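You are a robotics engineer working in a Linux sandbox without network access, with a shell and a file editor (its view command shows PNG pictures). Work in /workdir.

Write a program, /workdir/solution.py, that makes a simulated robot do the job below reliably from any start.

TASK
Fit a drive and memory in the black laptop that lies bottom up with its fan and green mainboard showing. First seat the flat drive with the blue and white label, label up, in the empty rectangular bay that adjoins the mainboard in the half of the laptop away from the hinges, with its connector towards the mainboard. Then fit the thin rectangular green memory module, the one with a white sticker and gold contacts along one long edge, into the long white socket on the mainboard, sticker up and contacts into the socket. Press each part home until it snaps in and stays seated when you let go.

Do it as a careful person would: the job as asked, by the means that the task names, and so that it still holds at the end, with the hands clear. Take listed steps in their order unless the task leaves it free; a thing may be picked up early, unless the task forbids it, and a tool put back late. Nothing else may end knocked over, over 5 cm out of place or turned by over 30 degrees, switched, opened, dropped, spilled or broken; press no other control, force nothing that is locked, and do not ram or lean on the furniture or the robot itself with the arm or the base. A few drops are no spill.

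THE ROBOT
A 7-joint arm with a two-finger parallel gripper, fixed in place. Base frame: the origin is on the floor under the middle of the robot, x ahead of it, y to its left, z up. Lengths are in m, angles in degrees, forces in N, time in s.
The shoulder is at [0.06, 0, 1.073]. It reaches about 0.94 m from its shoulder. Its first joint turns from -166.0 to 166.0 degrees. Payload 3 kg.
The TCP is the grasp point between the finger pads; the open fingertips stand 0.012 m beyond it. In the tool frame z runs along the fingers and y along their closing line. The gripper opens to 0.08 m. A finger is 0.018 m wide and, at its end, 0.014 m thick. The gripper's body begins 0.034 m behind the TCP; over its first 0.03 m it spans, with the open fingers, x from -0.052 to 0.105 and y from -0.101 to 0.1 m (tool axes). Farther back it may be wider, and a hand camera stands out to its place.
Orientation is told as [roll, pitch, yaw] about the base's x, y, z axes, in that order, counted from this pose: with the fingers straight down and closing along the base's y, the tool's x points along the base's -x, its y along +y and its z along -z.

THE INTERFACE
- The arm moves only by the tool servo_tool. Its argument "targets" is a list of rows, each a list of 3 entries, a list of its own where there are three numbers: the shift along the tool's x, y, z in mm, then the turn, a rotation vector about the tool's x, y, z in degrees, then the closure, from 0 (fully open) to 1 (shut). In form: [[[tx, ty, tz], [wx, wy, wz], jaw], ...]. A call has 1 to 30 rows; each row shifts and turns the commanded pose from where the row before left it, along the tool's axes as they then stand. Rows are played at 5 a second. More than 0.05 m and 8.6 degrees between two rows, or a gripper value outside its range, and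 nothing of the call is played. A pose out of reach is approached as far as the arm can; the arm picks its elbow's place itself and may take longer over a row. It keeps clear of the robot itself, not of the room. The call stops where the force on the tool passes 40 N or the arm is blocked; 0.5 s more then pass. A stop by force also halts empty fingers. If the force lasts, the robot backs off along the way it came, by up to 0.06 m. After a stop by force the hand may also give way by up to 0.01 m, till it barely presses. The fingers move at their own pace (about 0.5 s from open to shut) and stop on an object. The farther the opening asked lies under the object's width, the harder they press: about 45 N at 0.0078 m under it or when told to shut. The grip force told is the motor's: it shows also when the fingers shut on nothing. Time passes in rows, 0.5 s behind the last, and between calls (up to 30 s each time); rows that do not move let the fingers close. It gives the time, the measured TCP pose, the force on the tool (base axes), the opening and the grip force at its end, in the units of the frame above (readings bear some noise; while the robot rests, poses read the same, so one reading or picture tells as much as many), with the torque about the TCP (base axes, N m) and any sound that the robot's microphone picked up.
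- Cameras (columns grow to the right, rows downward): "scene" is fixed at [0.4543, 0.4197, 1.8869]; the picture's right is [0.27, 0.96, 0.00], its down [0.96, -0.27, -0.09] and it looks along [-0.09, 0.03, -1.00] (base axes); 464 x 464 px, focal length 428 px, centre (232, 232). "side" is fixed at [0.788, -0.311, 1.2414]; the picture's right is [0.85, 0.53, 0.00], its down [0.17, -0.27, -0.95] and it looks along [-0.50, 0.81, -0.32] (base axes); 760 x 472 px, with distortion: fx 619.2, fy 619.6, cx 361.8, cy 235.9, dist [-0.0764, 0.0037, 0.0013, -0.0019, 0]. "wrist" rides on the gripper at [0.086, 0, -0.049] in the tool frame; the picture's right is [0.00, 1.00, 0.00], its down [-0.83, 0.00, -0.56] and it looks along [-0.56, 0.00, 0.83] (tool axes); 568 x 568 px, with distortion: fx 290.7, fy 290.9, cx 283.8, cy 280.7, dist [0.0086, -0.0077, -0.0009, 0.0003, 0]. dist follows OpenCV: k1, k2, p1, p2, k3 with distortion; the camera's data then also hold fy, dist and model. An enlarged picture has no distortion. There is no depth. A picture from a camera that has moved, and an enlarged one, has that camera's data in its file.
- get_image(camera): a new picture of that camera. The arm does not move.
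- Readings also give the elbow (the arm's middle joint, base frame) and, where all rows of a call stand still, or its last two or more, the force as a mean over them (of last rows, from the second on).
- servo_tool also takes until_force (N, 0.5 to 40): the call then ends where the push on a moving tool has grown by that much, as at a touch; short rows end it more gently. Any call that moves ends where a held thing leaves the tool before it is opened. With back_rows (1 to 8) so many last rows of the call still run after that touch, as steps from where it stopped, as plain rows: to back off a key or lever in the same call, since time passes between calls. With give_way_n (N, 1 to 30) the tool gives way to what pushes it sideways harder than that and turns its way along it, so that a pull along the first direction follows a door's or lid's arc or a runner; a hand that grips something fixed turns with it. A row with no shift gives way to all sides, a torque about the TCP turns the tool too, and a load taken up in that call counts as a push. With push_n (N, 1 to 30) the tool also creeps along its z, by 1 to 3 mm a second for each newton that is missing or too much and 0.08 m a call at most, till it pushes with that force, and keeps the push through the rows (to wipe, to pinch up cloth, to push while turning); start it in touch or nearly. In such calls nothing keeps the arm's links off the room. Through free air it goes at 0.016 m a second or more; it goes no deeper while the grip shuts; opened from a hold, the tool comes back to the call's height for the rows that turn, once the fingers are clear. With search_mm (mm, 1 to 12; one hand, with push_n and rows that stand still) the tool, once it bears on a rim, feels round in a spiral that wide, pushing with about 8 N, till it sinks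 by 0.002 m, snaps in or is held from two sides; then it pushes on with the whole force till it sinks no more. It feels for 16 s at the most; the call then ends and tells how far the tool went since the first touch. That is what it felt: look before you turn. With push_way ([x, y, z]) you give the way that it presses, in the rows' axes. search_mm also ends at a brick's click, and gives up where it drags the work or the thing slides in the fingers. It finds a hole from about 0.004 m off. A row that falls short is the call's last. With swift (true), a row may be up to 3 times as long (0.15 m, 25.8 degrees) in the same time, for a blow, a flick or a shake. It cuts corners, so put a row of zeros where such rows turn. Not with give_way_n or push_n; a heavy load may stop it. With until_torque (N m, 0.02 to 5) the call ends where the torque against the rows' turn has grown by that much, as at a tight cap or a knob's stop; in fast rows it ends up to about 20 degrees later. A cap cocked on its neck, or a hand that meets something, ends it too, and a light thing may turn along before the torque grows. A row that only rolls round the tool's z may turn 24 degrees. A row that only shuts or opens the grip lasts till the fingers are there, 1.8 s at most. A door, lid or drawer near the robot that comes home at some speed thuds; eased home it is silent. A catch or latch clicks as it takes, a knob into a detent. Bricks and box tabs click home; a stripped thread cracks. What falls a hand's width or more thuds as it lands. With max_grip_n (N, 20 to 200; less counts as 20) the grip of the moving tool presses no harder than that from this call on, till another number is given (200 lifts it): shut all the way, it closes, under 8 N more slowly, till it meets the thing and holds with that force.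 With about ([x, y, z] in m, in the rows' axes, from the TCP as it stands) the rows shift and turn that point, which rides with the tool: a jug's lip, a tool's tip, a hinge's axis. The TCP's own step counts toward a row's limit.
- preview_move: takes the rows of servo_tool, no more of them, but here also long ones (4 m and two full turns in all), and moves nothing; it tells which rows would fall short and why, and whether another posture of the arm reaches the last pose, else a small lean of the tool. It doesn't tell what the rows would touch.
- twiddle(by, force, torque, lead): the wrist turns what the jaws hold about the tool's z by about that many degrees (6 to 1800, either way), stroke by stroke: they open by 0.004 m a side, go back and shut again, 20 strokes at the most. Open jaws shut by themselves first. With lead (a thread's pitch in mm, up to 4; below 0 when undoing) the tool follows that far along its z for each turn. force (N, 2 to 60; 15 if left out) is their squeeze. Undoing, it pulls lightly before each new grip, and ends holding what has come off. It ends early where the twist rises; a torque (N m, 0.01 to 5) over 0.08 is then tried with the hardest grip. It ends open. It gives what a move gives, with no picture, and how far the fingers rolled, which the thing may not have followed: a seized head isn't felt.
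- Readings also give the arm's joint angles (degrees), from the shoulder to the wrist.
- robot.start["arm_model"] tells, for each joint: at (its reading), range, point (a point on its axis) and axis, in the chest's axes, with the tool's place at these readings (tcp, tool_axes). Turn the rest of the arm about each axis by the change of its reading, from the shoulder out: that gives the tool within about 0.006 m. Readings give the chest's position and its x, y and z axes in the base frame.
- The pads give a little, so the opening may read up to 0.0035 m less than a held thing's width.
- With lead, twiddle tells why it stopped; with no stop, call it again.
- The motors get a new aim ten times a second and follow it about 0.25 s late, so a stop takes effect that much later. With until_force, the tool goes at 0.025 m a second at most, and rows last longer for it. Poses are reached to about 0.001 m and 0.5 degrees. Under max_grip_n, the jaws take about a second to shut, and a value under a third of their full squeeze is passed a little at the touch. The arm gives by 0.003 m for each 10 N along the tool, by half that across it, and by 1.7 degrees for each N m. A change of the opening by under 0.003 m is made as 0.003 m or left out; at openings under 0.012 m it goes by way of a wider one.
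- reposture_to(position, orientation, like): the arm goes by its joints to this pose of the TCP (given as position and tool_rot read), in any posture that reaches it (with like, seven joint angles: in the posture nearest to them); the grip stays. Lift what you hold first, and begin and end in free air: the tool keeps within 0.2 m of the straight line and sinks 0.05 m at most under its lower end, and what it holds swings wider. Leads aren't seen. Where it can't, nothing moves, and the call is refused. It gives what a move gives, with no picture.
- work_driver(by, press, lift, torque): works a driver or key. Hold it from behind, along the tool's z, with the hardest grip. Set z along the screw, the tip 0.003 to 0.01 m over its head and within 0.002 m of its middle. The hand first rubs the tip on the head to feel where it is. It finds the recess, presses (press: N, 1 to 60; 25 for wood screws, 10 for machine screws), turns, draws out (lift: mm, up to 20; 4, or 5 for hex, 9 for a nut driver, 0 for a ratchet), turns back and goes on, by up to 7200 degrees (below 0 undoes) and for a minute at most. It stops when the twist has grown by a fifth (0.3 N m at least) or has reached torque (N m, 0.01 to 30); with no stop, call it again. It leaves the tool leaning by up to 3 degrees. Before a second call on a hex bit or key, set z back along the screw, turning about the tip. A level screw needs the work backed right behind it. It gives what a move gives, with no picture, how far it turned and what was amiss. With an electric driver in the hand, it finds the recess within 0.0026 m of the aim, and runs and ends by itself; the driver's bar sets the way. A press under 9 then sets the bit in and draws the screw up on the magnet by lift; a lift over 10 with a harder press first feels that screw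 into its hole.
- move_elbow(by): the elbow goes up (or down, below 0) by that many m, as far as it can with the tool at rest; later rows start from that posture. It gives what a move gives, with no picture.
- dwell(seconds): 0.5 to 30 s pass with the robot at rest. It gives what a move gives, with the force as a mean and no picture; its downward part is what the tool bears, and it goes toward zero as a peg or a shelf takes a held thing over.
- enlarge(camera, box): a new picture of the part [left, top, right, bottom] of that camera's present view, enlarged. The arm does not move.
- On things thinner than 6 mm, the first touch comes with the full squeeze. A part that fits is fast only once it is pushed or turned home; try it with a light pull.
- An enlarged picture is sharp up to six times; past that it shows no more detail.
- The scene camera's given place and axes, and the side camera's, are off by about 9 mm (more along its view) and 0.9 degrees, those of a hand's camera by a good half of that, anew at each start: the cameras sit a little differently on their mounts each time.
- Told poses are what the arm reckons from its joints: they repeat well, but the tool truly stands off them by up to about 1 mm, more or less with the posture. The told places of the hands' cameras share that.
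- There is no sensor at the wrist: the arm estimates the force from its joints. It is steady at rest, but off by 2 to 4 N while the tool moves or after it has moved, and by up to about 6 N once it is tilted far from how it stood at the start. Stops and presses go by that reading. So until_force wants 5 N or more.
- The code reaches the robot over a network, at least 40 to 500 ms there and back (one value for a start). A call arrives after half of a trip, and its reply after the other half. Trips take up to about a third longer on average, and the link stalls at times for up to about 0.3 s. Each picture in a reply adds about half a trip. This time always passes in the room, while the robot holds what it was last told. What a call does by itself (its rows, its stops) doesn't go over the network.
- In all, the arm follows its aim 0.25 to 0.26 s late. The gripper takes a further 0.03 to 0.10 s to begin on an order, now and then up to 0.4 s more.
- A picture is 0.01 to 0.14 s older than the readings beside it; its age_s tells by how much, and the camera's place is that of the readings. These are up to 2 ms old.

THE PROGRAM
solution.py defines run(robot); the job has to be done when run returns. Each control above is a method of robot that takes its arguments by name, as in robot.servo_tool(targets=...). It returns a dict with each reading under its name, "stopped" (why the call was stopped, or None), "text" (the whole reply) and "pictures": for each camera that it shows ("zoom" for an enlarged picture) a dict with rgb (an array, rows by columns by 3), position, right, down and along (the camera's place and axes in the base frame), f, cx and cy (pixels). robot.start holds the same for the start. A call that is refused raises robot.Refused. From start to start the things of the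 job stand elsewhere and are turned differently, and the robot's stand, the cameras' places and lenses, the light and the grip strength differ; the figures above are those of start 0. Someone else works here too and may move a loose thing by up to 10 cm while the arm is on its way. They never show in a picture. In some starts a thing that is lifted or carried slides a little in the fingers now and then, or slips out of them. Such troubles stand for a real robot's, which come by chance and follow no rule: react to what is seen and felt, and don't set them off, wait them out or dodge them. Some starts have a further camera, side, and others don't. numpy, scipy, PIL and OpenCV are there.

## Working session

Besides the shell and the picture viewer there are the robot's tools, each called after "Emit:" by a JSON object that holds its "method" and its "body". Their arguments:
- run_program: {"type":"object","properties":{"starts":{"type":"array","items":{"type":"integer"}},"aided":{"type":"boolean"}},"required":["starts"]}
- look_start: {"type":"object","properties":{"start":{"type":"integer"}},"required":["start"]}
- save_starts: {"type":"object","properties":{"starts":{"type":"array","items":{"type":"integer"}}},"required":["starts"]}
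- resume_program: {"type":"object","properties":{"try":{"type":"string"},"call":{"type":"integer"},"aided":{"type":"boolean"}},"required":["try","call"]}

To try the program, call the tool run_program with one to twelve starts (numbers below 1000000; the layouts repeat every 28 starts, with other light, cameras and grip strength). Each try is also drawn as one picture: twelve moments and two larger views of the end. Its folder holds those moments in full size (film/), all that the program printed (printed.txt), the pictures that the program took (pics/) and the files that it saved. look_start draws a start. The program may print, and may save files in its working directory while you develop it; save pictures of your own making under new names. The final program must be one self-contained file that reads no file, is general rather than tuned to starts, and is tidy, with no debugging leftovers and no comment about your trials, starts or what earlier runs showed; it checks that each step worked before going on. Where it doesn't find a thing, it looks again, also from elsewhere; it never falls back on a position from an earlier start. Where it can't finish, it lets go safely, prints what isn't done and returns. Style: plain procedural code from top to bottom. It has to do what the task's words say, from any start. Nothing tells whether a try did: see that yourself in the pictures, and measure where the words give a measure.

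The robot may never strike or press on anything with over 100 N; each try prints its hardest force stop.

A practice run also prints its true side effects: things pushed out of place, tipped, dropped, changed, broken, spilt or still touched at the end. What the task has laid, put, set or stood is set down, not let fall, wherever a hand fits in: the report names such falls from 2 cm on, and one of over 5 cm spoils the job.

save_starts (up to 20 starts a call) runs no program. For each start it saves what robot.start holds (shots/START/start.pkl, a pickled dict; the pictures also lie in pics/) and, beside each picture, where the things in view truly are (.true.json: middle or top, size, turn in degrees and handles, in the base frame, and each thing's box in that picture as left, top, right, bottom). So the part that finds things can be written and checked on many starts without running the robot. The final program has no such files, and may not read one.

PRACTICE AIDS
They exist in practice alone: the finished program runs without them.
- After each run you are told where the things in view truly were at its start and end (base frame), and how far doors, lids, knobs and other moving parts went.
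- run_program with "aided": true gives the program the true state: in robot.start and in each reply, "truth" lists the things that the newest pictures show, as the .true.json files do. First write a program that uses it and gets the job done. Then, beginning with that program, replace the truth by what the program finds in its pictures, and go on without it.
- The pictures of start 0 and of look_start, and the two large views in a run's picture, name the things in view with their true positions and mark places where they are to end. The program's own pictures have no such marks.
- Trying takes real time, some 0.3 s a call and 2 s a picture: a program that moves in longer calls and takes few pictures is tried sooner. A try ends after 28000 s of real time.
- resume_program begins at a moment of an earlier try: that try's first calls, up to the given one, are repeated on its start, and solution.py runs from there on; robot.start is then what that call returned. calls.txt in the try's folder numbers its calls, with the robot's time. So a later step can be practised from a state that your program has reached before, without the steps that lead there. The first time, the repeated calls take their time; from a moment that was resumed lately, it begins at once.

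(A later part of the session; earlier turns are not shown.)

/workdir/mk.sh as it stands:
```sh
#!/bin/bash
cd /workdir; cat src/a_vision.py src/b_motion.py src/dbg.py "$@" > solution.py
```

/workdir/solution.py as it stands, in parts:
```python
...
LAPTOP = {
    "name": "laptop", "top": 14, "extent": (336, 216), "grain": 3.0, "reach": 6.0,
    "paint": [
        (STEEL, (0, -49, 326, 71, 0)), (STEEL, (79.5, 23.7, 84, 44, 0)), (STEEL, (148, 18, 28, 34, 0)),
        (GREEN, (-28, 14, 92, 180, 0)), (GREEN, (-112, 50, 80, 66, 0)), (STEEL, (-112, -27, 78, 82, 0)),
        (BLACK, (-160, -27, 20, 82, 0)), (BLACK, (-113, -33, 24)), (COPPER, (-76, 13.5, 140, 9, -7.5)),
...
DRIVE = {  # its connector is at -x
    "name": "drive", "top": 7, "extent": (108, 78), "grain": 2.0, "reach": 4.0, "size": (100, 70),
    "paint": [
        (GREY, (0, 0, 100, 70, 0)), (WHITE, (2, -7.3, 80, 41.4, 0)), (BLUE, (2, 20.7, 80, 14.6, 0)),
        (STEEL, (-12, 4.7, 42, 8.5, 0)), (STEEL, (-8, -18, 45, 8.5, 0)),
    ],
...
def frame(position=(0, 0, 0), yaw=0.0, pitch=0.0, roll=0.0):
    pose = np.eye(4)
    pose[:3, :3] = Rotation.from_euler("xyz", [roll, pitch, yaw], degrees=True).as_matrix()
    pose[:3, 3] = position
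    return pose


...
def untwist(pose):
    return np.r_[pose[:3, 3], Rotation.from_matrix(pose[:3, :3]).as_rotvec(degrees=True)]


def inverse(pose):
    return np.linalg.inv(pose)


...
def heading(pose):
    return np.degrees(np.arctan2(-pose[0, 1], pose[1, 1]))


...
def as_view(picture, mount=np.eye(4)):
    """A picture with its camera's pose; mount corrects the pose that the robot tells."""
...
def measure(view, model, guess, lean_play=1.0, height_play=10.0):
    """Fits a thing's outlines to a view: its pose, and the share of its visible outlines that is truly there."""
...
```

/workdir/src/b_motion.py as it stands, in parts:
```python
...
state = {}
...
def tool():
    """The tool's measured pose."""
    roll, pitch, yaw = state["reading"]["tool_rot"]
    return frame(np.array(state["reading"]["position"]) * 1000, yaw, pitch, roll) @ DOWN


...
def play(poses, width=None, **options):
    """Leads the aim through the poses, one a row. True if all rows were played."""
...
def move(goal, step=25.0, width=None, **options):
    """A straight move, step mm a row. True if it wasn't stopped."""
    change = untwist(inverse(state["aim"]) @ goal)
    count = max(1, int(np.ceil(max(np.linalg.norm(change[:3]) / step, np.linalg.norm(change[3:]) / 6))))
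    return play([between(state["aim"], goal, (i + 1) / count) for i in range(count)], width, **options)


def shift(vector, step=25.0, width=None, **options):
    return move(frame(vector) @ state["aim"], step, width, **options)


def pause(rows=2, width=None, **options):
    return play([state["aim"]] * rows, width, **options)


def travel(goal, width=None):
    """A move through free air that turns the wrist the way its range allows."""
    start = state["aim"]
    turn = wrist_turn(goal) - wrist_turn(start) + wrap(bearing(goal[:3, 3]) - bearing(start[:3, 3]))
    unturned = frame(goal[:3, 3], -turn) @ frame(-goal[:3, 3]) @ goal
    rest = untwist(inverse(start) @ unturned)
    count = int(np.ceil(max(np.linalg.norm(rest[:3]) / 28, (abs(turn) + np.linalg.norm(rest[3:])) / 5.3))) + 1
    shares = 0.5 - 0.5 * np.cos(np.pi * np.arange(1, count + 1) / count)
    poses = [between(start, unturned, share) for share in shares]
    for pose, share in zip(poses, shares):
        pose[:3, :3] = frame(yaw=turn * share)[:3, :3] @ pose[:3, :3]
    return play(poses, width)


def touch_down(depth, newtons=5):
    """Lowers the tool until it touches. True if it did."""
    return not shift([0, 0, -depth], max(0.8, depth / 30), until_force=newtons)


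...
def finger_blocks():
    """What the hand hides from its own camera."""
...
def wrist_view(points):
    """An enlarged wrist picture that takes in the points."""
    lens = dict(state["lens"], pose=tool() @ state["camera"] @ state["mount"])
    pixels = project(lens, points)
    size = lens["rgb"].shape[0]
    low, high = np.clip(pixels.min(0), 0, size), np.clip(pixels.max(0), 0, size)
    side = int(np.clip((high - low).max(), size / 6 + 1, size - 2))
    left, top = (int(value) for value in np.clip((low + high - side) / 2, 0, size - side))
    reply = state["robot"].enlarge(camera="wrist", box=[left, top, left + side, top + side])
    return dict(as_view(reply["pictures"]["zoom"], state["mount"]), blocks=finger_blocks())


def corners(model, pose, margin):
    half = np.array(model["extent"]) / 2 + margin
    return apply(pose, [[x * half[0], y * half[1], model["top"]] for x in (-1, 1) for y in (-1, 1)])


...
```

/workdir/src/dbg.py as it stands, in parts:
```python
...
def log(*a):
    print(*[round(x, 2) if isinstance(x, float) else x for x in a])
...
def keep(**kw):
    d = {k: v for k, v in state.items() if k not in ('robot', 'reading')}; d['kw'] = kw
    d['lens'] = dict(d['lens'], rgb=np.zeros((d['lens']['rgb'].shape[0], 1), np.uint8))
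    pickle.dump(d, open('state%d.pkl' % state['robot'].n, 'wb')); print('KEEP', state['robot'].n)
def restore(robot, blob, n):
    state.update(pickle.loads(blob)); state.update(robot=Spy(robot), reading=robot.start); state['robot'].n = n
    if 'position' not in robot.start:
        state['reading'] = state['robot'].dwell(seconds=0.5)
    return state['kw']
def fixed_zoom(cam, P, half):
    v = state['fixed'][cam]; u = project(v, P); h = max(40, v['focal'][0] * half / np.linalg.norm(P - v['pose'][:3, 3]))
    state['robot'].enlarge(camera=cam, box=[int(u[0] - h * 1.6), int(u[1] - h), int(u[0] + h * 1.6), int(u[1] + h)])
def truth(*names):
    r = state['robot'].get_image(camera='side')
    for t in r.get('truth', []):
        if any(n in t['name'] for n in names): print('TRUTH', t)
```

Emit:
{"method": "run_program", "body": {"starts": [0,1,4], "aided": true}}

```text
start 0: the program ran to its end; ended at 64 s after 35 calls; force stops 0; side effects: none; picture: runs/009_start0/film.png
truly, at the start (base frame, m): opened laptop middle [0.578, 0.507, 0.814], turned -162.0 degrees; 480 GB drive middle [0.184, 0.566, 0.803], turned -45.0 degrees
truly, at the end (base frame, m): opened laptop middle [0.578, 0.507, 0.814], turned -162.0 degrees; 480 GB drive middle [0.184, 0.566, 0.803], turned -45.0 degrees; usb board middle [0.373, 0.692, 0.803], turned 174.0 degrees; 8 GB memory module middle [0.354, 0.354, 0.801], turned -45.0 degrees; black aerial lead middle [0.484, 0.477, 0.811]; grey aerial lead middle [0.483, 0.471, 0.811]; middle top drawer middle [0.467, 0.658, 0.623], slid to 0.0 (shut 0.0, open 0.34); power jack board middle [0.509, 0.774, 0.803], turned -113.0 degrees; laptop lid middle [0.58, 0.499, 0.803], turned to -0.0 degrees (shut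 0.0, open 135.0)
truly, parts that move: laptop lid turns from 0 (shut) to 135 (open) degrees: -0 at the start, -0 to -0 on the way, -0 at the end; cooling fan turns from 0 (shut) to 360 (open) degrees: -0 at the start, -0 to -0 on the way, -0 at the end; right top drawer slides from 0 (shut) to 340 (open) mm: 0 at the start, 0 to 0 on the way, 0 at the end; middle top drawer slides from 0 (shut) to 340 (open) mm: 0 at the start, 0 to 0 on the way, 0 at the end
] F [ 0.   0.4 -1. ] w80.0 g0 q4 87 q7 -31   
sight laptop [ 579.43  510.89  790.59    0.37    0.28 -162.09] 0.97 0.65
 #7 t20 B [534.4 502.1 963.9] [0.0, 14.9, 153.3] F [0.1 0.  0.1] w80.0 g0 q4 93 q7 -80   
sight laptop [ 576.65  510.28  789.89   -0.27    0.41 -162.  ] 0.97 0.57
calibrate [   1.72    3.75   -8.96    0.29    0.16    0.13  576.16  507.77  799.35 -162.09] 0.25
 #9 t27 B [198.  572.3 920.5] [-0.1, 0.1, 135.2] F [ 0.8 -0.6  0.3] w80.0 g0 q4 117 q7 -39   
sight drive [182.99 565.94 800.05  -0.24   0.2  -45.1 ] 1.0 0.94
 #11 t29 B [182.1 566.4 821.6] [0.0, 0.0, 135.2] F [-0.9 -0.4  0.8] w80.0 g0 q4 118 q7 -30   
 #12 t33 B [182.9 566.2 812.1] [0.0, 0.0, 135.2] F [-0.6 -1.2  2.4] w80.0 g0 q4 118 q7 -30 {'until_force': 5} stopped in row 16: F changed by as much as was asked; line 
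KEEP 12
 #13 t34 B [183.  566.5 813.2] [0.0, 0.0, 135.2] F [ 0.1 -0.6  1. ] w80.0 g0 q4 118 q7 -30   
 #14 t35 B [183.  566.5 813. ] [0.0, 0.1, 135.2] F [ 0.4 -0.4  1.3] w68.8 g45 q4 118 q7 -30   
hold [  0.4   -0.34 -13.21  -0.07   0.14  -0.29] 1.0
 #17 t36 B [183.  566.2 816.3] [0.0, 0.1, 135.2] F [ 0.3  0.4 -1.7] w68.8 g45 q4 118 q7 -30   
hold [  0.03  -0.18 -13.4   -0.04   0.15  -0.3 ] 1.0
 #19 t39 B [183.  566.2 816.2] [0.0, 0.1, 135.2] F [ 0.2  0.4 -1.7] w68.8 g45 q4 118 q7 -30   
hold [ -0.05  -0.25 -13.4   -0.02   0.15  -0.29] 1.0
 #21 t42 B [182.9 566.2 816.2] [0.0, 0.1, 135.2] F [ 0.2  0.5 -1.3] w68.8 g45 q4 118 q7 -30   
hold [  0.01  -0.19 -13.39  -0.05   0.17  -0.28] 1.0
 #23 t44 B [182.8 566.1 842.8] [0.0, 0.0, 135.2] F [ 0.5 -1.2 -1.1] w68.8 g45 q4 119 q7 -32   
hold [  0.02  -0.16 -13.68  -0.04   0.07  -0.3 ] 1.0
 #25 t48 B [182.8 566.1 842.6] [0.0, 0.1, 135.2] F [ 0.7 -1.3 -1.1] w68.8 g46 q4 119 q7 -32   
hold [  0.09  -0.12 -13.6   -0.05   0.16  -0.29] 1.0
 #27 t51 B [182.8 566.1 842.6] [0.0, 0.1, 135.2] F [ 0.7 -1.2 -0.9] w68.8 g45 q4 119 q7 -32   
hold [  0.03  -0.19 -13.62  -0.06   0.14  -0.28] 1.0
 #30 t54 B [222.4 526.1 842. ] [0.2, -0.2, 75.2] F [-1.1  1.4 -0.8] w68.8 g45 q4 126 q7 16   
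hold [  0.42  -0.64 -13.17  -0.1    0.07  -0.21] 1.0
 #32 t57 B [182.4 566.2 842.1] [0.0, 0.0, 134.8] F [ 1.7 -1.7 -0.5] w68.8 g45 q4 119 q7 -32   
hold [  0.18  -0.04 -13.18  -0.07   0.07  -0.26] 1.0
 #34 t63 B [182.5 566.6 812.9] [0.0, 0.1, 134.8] F [ 0.2 -1.   2. ] w68.8 g45 q4 118 q7 -30 {'until_force': 5} stopped in row 26: F changed by as much as was asked; line 
 #35 t64 B [182.5 566.5 812.9] [0.0, 0.1, 134.8] F [ 0.2 -0.8  1.6] w79.8 g0 q4 118 q7 -30

start 1: the program ran to its end; ended at 69 s after 35 calls; force stops 0; side effects: none; picture: runs/009_start1/film.png
truly, at the start (base frame, m): opened laptop middle [0.57, 0.586, 0.814], turned -148.0 degrees; 480 GB drive middle [0.148, 0.601, 0.803], turned -45.0 degrees
truly, at the end (base frame, m): opened laptop middle [0.57, 0.586, 0.814], turned -148.0 degrees; 480 GB drive middle [0.149, 0.602, 0.803], turned -45.0 degrees; usb board middle [0.338, 0.728, 0.803], turned 174.0 degrees; 8 GB memory module middle [0.318, 0.389, 0.801], turned -45.0 degrees; black aerial lead middle [0.486, 0.534, 0.811]; grey aerial lead middle [0.486, 0.528, 0.811]; middle top drawer middle [0.432, 0.694, 0.623], slid to 0.0 (shut 0.0, open 0.34); power jack board middle [0.474, 0.81, 0.803], turned -113.0 degrees; laptop lid middle [0.574, 0.578, 0.803], turned to -0.0 degrees (shut 0.0, open 135.0)
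truly, parts that move: laptop lid turns from 0 (shut) to 135 (open) degrees: -0 at the start, -0 to -0 on the way, -0 at the end; cooling fan turns from 0 (shut) to 360 (open) degrees: -0 at the start, -0 to -0 on the way, -0 at the end; middle top drawer slides from 0 (shut) to 340 (open) mm: 0 at the start, 0 to 0 on the way, 0 at the end
[0.0, -0.2, 87.4] F [2.6 2.3 0.1] w80.0 g0 q4 69 q7 -33   
sight laptop [ 569.08  588.09  800.17   -0.15    0.24 -148.33] 0.98 0.64
 #7 t20 B [531.7 574.4 974.1] [-0.1, 14.9, 157.8] F [1.3 0.1 0. ] w80.0 g0 q4 76 q7 -86   
sight laptop [ 568.97  587.38  799.4    -0.27   -0.19 -148.36] 0.98 0.58
calibrate [   1.29    0.33   -1.11    0.12   -0.25   -0.07  569.3   587.    800.81 -148.39] 0.33
 #9 t28 B [131.2 594.2 920.6] [0.0, 0.1, 135.3] F [ 1.5  0.9 -0.1] w80.0 g0 q4 115 q7 -35   
sight drive [148.24 601.83 800.93  -0.24   0.08 -45.21] 1.0 0.92
 #11 t30 B [149.1 601.9 823.7] [0.0, 0.1, 134.7] F [ 2.7  1.2 -0.8] w80.0 g0 q4 112 q7 -30   
 #12 t34 B [148.5 602.2 812.8] [0.0, 0.1, 134.8] F [1.8 0.4 0.8] w80.0 g0 q4 112 q7 -30 {'until_force': 5} stopped in row 17: F changed by as much as was asked; line 
KEEP 12
 #13 t35 B [148.4 602.2 813.6] [0.0, 0.1, 134.8] F [1.1 1.5 0.1] w80.0 g0 q4 112 q7 -30   
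 #14 t37 B [148.4 602.1 813.5] [0.0, 0.1, 134.7] F [ 0.7  1.2 -0.4] w69.0 g28 q4 112 q7 -30   
hold [ -0.24   0.2  -12.94   0.04   0.09   0.08] 1.0
 #17 t38 B [148.4 601.9 817.5] [0.0, 0.1, 134.7] F [ 2.   1.9 -0.4] w69.0 g28 q4 112 q7 -30   
hold [ -0.03   0.4  -13.05   0.03   0.07   0.08] 1.0
 #19 t42 B [148.4 601.9 817.4] [0.0, 0.1, 134.7] F [ 2.   1.9 -0.3] w69.0 g28 q4 112 q7 -30   
hold [  0.03   0.31 -13.05   0.02   0.08   0.09] 1.0
 #21 t45 B [148.4 601.9 817.4] [0.0, 0.1, 134.7] F [ 2.   1.9 -0.3] w69.0 g28 q4 112 q7 -30   
hold [  0.03   0.31 -13.05   0.02   0.07   0.09] 1.0
 #23 t47 B [148.7 601.6 842.8] [0.0, 0.1, 134.7] F [ 0.8 -0.5 -1.8] w69.0 g28 q4 113 q7 -32   
hold [ -0.31   0.56 -13.19   0.01   0.05   0.06] 1.0
 #25 t50 B [148.6 601.7 842.7] [0.0, 0.1, 134.7] F [ 0.9 -0.5 -1.8] w69.0 g28 q4 113 q7 -32   
hold [ -0.26   0.48 -13.17   0.05   0.06   0.07] 1.0
 #27 t54 B [148.6 601.7 842.7] [0.0, 0.1, 134.7] F [ 0.9 -0.5 -1.8] w69.0 g28 q4 113 q7 -32   
hold [ -0.23   0.48 -13.19   0.07   0.04   0.06] 1.0
 #30 t58 B [188.3 561.6 843.6] [0.2, 0.0, 74.9] F [ 1.3  1.4 -1.1] w69.0 g28 q4 121 q7 17   
hold [ -0.62  -0.24 -13.19   0.1    0.09   0.07] 1.0
 #32 t61 B [148.8 601.3 842.9] [0.0, 0.1, 134.5] F [ 2.5  0.2 -1.1] w69.0 g28 q4 113 q7 -32   
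hold [ -0.18   0.46 -12.95   0.05   0.05   0.04] 1.0
 #34 t67 B [148.2 602.2 813.8] [0.0, 0.1, 134.5] F [0.8 1.1 0.4] w69.0 g28 q4 112 q7 -30 {'until_force': 5} stopped in row 25: F changed by as much as was asked; line 
 #35 t69 B [148.2 602.2 813.7] [0.0, 0.1, 134.5] F [0.6 0.9 0. ] w80.0 g0 q4 112 q7 -30

start 4: the program ran to its end; ended at 70 s after 35 calls; force stops 0; side effects: none; picture: runs/009_start4/film.png
truly, at the start (base frame, m): opened laptop middle [0.506, 0.565, 0.814], turned 139.0 degrees; 8 GB memory module middle [0.354, 0.424, 0.801], turned -45.0 degrees; 480 GB drive middle [0.184, 0.636, 0.803], turned -45.0 degrees
truly, at the end (base frame, m): opened laptop middle [0.506, 0.565, 0.814], turned 139.0 degrees; 480 GB drive middle [0.184, 0.636, 0.803], turned -45.0 degrees; usb board middle [0.373, 0.763, 0.803], turned 174.0 degrees; grey aerial lead middle [0.426, 0.628, 0.811]; black aerial lead middle [0.431, 0.63, 0.811]; 8 GB memory module middle [0.354, 0.424, 0.801], turned -45.0 degrees; laptop lid middle [0.5, 0.559, 0.803], turned to -0.0 degrees (shut 0.0, open 135.0); middle top drawer middle [0.467, 0.729, 0.623], slid to 0.0 (shut 0.0, open 0.34); power jack board middle [0.509, 0.845, 0.803], turned -113.0 degrees; clock battery lead middle [0.566, 0.427, 0.818]; cooling fan middle [0.611, 0.517, 0.814], turned to -0.0 degrees (shut 0.0, open 360.0)
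truly, parts that move: laptop lid turns from 0 (shut) to 135 (open) degrees: -0 at the start, -0 to -0 on the way, -0 at the end; cooling fan turns from 0 (shut) to 360 (open) degrees: -0 at the start, -0 to -0 on the way, -0 at the end; middle top drawer slides from 0 (shut) to 340 (open) mm: 0 at the start, 0 to 0 on the way, 0 at the end
 0.1, 93.3] F [ 0.  -1.3  0.1] w80.0 g0 q4 88 q7 -40   
sight laptop [503.68 568.4  800.54  -0.06   0.09 138.74] 0.97 0.65
 #7 t20 B [434.8 572.2 974.2] [-0.2, 15.0, 163.0] F [ 0.7 -0.9  0. ] w80.0 g0 q4 96 q7 -89   
sight laptop [501.07 565.22 799.07   0.22   0.04 138.74] 0.99 0.58
calibrate [ -2.    -2.77  -1.14   0.07   0.28  -0.25 504.54 565.46 799.41 139.1 ] 0.65
 #9 t27 B [192.  640.3 920.5] [-0.1, -0.2, 135.1] F [-0.3 -0.5  0. ] w80.0 g0 q4 103 q7 -50   
sight drive [182.67 636.17 800.02  -0.22   0.13 -44.78] 1.0 0.94
 #11 t30 B [181.7 636.6 822.3] [0.0, -0.2, 135.2] F [0.8 0.3 1.1] w80.0 g0 q4 104 q7 -47   
 #12 t34 B [182.1 636.3 812.3] [0.0, -0.2, 135.2] F [0.2 0.5 1.4] w80.0 g0 q4 104 q7 -47 {'until_force': 5} stopped in row 17: F changed by as much as was asked; line 
KEEP 12
 #13 t35 B [182.1 636.5 813.6] [0.0, -0.2, 135.2] F [0.  0.2 0.7] w80.0 g0 q4 104 q7 -47   
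 #14 t36 B [182.2 636.4 813.4] [-0.1, -0.2, 135.1] F [0.  0.2 0.4] w68.9 g33 q4 104 q7 -47   
hold [  0.9   -0.88 -14.11  -0.16  -0.14   0.04] 1.0
 #17 t38 B [182.  636.4 817.1] [-0.1, -0.2, 135.1] F [-0.4 -0.2  0.3] w68.9 g34 q4 104 q7 -47   
hold [  0.83  -0.95 -14.11  -0.14  -0.14   0.06] 1.0
 #19 t42 B [182.  636.4 817.1] [-0.1, -0.2, 135.1] F [-0.3 -0.3  0.3] w68.9 g33 q4 104 q7 -47   
hold [  0.74  -1.02 -14.13  -0.13  -0.14   0.06] 1.0
 #21 t45 B [182.  636.4 817.1] [-0.1, -0.2, 135.1] F [-0.3 -0.2  0.4] w68.9 g33 q4 104 q7 -47   
hold [  0.73  -1.03 -14.14  -0.15  -0.14   0.06] 1.0
 #23 t48 B [182.4 636.6 843. ] [-0.1, -0.2, 135.1] F [ 0.3 -1.1  0.1] w68.9 g33 q4 105 q7 -47   
hold [  0.59  -1.01 -14.23  -0.13  -0.13   0.05] 1.0
 #25 t51 B [182.3 636.6 842.8] [-0.1, -0.2, 135.1] F [ 0.4 -1.2  0.2] w68.9 g33 q4 105 q7 -47   
hold [  0.67  -0.93 -14.02  -0.14  -0.14   0.06] 1.0
 #27 t55 B [182.3 636.6 842.8] [-0.1, -0.2, 135.1] F [ 0.4 -1.1  0.2] w68.9 g33 q4 105 q7 -47   
hold [  0.68  -0.92 -14.03  -0.13  -0.14   0.06] 1.0
 #30 t59 B [222.3 596.6 843.1] [0.0, -0.3, 75.4] F [-0.4  0.1  0.4] w68.9 g33 q4 112 q7 2   
hold [  1.7   -1.03 -14.31  -0.15  -0.15   0.08] 1.0
 #32 t63 B [182.7 636.1 842.6] [0.0, -0.1, 135.2] F [ 0.7 -0.9  0.3] w68.9 g34 q4 104 q7 -47   
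hold [  0.74  -0.86 -14.13  -0.23  -0.11  -0.04] 1.0
 #34 t69 B [182.7 636.7 817.1] [0.0, -0.1, 135.1] F [ 0.4 -1.4  1.2] w68.9 g33 q4 104 q7 -47 {'until_force': 5} stopped in row 24: F changed by as much as was asked; line 
 #35 t70 B [182.7 636.7 817.1] [0.1, -0.1, 135.1] F [ 0.6 -0.9  0.6] w79.8 g0 q4 104 q7 -47
```

```bash
cd /workdir && python3 - <<'E'
s=open('src/b_motion.py').read()
s=s.replace("    return play(poses, width)\n","    return play(poses + poses[-1:] * 3, width)\n")
s=s.replace("def touch_down(depth, newtons=5):","def touch_down(depth, newtons=7):")
s=s.replace('''    return dict(as_view(reply["pictures"]["zoom"], state["mount"]), blocks=finger_blocks())''','''    view = as_view(reply["pictures"]["zoom"], state["mount"])
    return dict(view, tool=view["told"] @ inverse(state["camera"]), blocks=finger_blocks())''')
open('src/b_motion.py','w').write(s)
E
cat > mkr.sh <<'E'
#!/bin/bash
# mkr.sh run call files...
cd /workdir; r=$1; n=$2; shift; shift
./mk.sh "$@"; python3 -c "print('BLOB =', repr(open('runs/$r/state$n.pkl','rb').read())); print('CALL = $n')" >> solution.py
E
chmod +x mkr.sh
cat >> src/dbg.py <<'E'
def both(laptop, model, pose, pts=None, lean=2):
    v = wrist_view(corners(model, pose, 25) if pts is None else pts)
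    h2, q2 = measure(v, model, measure(v, model, pose, lean)[0], lean)
    s = np.array(model['size']) / 2 + 1.5
    v['blocks'].append((h2, np.r_[-s, -1], np.r_[s, model['top'] + 1]))
    l2, q = measure(v, LAPTOP, laptop, 0.3)
    log('laptop', untwist(inverse(laptop) @ l2), q, 'PART', untwist(inverse(l2) @ h2), q2)
    return l2, h2, v
E
cat > src/exp3.py <<'E'

def run(robot):
    k = restore(robot, BLOB, CALL); laptop, drive, module = k['laptop'], k['drive'], k['module']
    shift([0, 0, 1.5])
    pause(3, width=0)
    hold = inverse(tool()) @ drive
    shift([0, 0, 40], 5)
    v = wrist_view(corners(DRIVE, tool() @ hold, 0))
    h2, q = measure(v, DRIVE, tool() @ hold, 10); hold = inverse(v['tool']) @ h2
    seat = frame([73.5, 20.8, 12.3]); state['ref'] = laptop
    if not travel(frame([0, 0, 28]) @ laptop @ frame([7, 0, 0]) @ seat @ inverse(hold)): return
    l2, h2, v = both(laptop, DRIVE, tool() @ hold)
    move(l2 @ frame([7, 0, 8]) @ seat @ inverse(hold), 5); pause()
    l2, h2, v = both(laptop, DRIVE, tool() @ hold)
    laptop = frame(l2[:3, 3], heading(l2)); state['ref'] = laptop
    pause()
    keep(laptop=laptop, hold=hold, module=module)
    touch_down(15)
    both(laptop, DRIVE, tool() @ hold)
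    for i in range(13):
        shift(-laptop[:3, 0])
        if state['clicks']: break
    both(laptop, DRIVE, tool() @ hold)
    fixed_zoom('side', tool()[:3, 3], 60)
    truth('drive', 'opened', 'plug')
    move(tool())
    pause(3, width=78)
    shift([0, 0, 90], 10); pause()
    both(laptop, DRIVE, laptop @ seat)
    pause()
    keep(laptop=laptop, hold=hold, module=module)
E
./mkr.sh 009_start1 12 src/exp3.py
```

```text
(no output)
```

Emit:
{"method": "resume_program", "body": {"try": "009_start1", "call": 12, "aided": true}}

```text
start 1: the program ran to its end; ended at 73 s after 34 calls; force stops 0; side effects: none; picture: runs/010_start1/film.png
truly, at the start (base frame, m): opened laptop middle [0.57, 0.586, 0.814], turned -148.0 degrees; 480 GB drive middle [0.148, 0.601, 0.803], turned -45.0 degrees
truly, at the end (base frame, m): opened laptop middle [0.573, 0.588, 0.814], turned -148.0 degrees; 480 GB drive middle [0.521, 0.532, 0.815], turned -148.0 degrees; grey aerial lead middle [0.49, 0.53, 0.811]; black aerial lead middle [0.489, 0.536, 0.811]; laptop lid middle [0.578, 0.581, 0.803], turned to -0.0 degrees (shut 0.0, open 135.0); cooling fan middle [0.65, 0.675, 0.814], turned to -0.0 degrees (shut 0.0, open 360.0); clock battery lead middle [0.723, 0.606, 0.818]; wireless card middle [0.643, 0.364, 0.801], turned -33.0 degrees; clock battery middle [0.74, 0.631, 0.819], turned -148.0 degrees; 8 GB memory module middle [0.318, 0.389, 0.801], turned -45.0 degrees; usb board middle [0.338, 0.728, 0.803], turned 174.0 degrees; power jack board middle [0.474, 0.81, 0.803], turned -113.0 degrees; small mainboard plug middle [0.752, 0.726, 0.801], turned -13.0 degrees; wide mainboard plug middle [0.78, 0.718, 0.801], turned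 -29.0 degrees; middle top drawer middle [0.432, 0.694, 0.623], slid to 0.0 (shut 0.0, open 0.34); red tester screwdriver middle [0.805, 0.398, 0.811], turned -78.0 degrees
truly, parts that move: laptop lid turns from 0 (shut) to 135 (open) degrees: -0 at the start, -0 to -0 on the way, -0 at the end; cooling fan turns from 0 (shut) to 360 (open) degrees: -0 at the start, -0 to -0 on the way, -0 at the end; middle top drawer slides from 0 (shut) to 340 (open) mm: 0 at the start, 0 to 0 on the way, 0 at the end
02  0.09] 0.96 PART [79.43 20.93 12.18  0.07 -0.02  0.11] 1.0
 #25 t54 L [80.1 21.5 25.3] [0.0, 0.0, 31.7] F [-3.2  0.8 -0.8] w69.0 g28 q4 92 q7 26   
 #26 t55 L [79.2 21.9 25.6] [0.0, 0.1, 31.7] F [-0.9 -0.   0.3] w69.0 g28 q4 91 q7 25   
 #27 t56 L [77.3 21.4 25.5] [0.0, 0.1, 31.7] F [-0.6  1.4 -1.9] w69.0 g28 q4 91 q7 25   
 #28 t57 L [76.4 21.9 25.5] [0.0, 0.1, 31.7] F [-1.4 -0.4 -1.6] w69.0 g28 q4 90 q7 25   
 #29 t58 L [75.9 20.9 25.6] [0.0, 0.1, 31.7] F [-2.2 -0.1 -0.9] w69.0 g27 q4 90 q7 25   
 #30 t59 L [74.7 21.9 25.3] [0.0, 0.1, 31.7] F [-2.8 -0.2 -2. ] w69.0 g28 q4 90 q7 25   
 #31 t60 L [73.5 21.7 25.4] [0.0, 0.1, 31.7] F [-1.7  0.5 -1.9] w69.0 g28 q4 90 q7 25   
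 #32 t60 L [73.5 21.4 25.5] [0.0, 0.2, 31.6] F [ 2.7  1.2 -1.7] w69.0 g28 q4 89 q7 25   
 #33 t61 L [73.5 21.4 25.5] [0.0, 0.2, 31.6] F [ 2.6  1.1 -1.7] w69.0 g28 q4 89 q7 25   
 #34 t62 L [73.4 21.5 25.5] [0.0, 0.2, 31.6] F [ 5.2  0.8 -1.2] w69.0 g28 q4 89 q7 25   
 #35 t63 L [72.1 21.3 25.6] [0.1, 0.3, 31.7] F [ 5.8  1.2 -1.5] w69.0 g28 q4 89 q7 25   {'heard': 'snap'}
 #36 t64 L [70.3 20.8 25.5] [0.1, 0.3, 31.7] F [ 6.1 -0.2 -1.3] w69.0 g28 q4 88 q7 25   
 #37 t65 L [69.4 21.3 25.6] [0.1, 0.3, 31.8] F [ 7.2 -0.2  0.5] w69.0 g28 q4 88 q7 25   
laptop [-3.47 -0.32  0.3   0.12  0.12  0.18] 0.95 PART [72.62 20.87 12.26 -0.24 -0.13 -0.  ] 1.0
TRUTH {'name': 'opened laptop', 'centre': [0.573, 0.588, 0.814], 'size': [0.34, 0.236, 0.014], 'yaw': -148.0, 'tilt': 0, 'foot_top_z': [0.807, 0.821]}
TRUTH {'name': '480 GB drive', 'centre': [0.521, 0.532, 0.815], 'size': [0.1, 0.07, 0.007], 'yaw': -148.0, 'tilt': 0, 'foot_top_z': [0.812, 0.819]}
TRUTH {'name': 'wide mainboard plug', 'centre': [0.78, 0.718, 0.801], 'size': [0.012, 0.019, 0.002], 'yaw': -29.0, 'tilt': 0, 'foot_top_z': [0.8, 0.802]}
TRUTH {'name': 'red tester screwdriver', 'centre': [0.805, 0.398, 0.811], 'size': [0.19, 0.024, 0.024], 'yaw': -78.0, 'tilt': 1, 'foot_top_z': [0.797, 0.825]}
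 #41 t66 L [69.4 21.2 25.6] [0.1, 0.3, 31.8] F [ 3.3 -1.1 -0.7] w69.0 g28 q4 88 q7 25   
 #42 t68 L [68.8 21.6 25.4] [0.1, 0.3, 31.8] F [-2.4 -0.2 -0.9] w78.0 g0 q4 88 q7 25   
 #43 t71 L [ 69.5  21.5 115.5] [0.1, 0.3, 31.8] F [-1.1  0.5 -2. ] w78.0 g0 q4 88 q7 24   
 #44 t72 L [ 69.1  21.9 115. ] [0.1, 0.3, 31.8] F [-1.4  0.3 -1.8] w78.0 g0 q4 88 q7 24   
laptop [-4.24 -0.43  0.33 -0.06  0.    0.22] 1.0 PART [81.91 20.7  12.16 -0.03 -1.25 -0.13] 0.76
 #46 t73 L [ 69.1  21.8 115. ] [0.1, 0.3, 31.8] F [-1.4  0.3 -1.7] w78.0 g0 q4 88 q7 24   
KEEP 46
```

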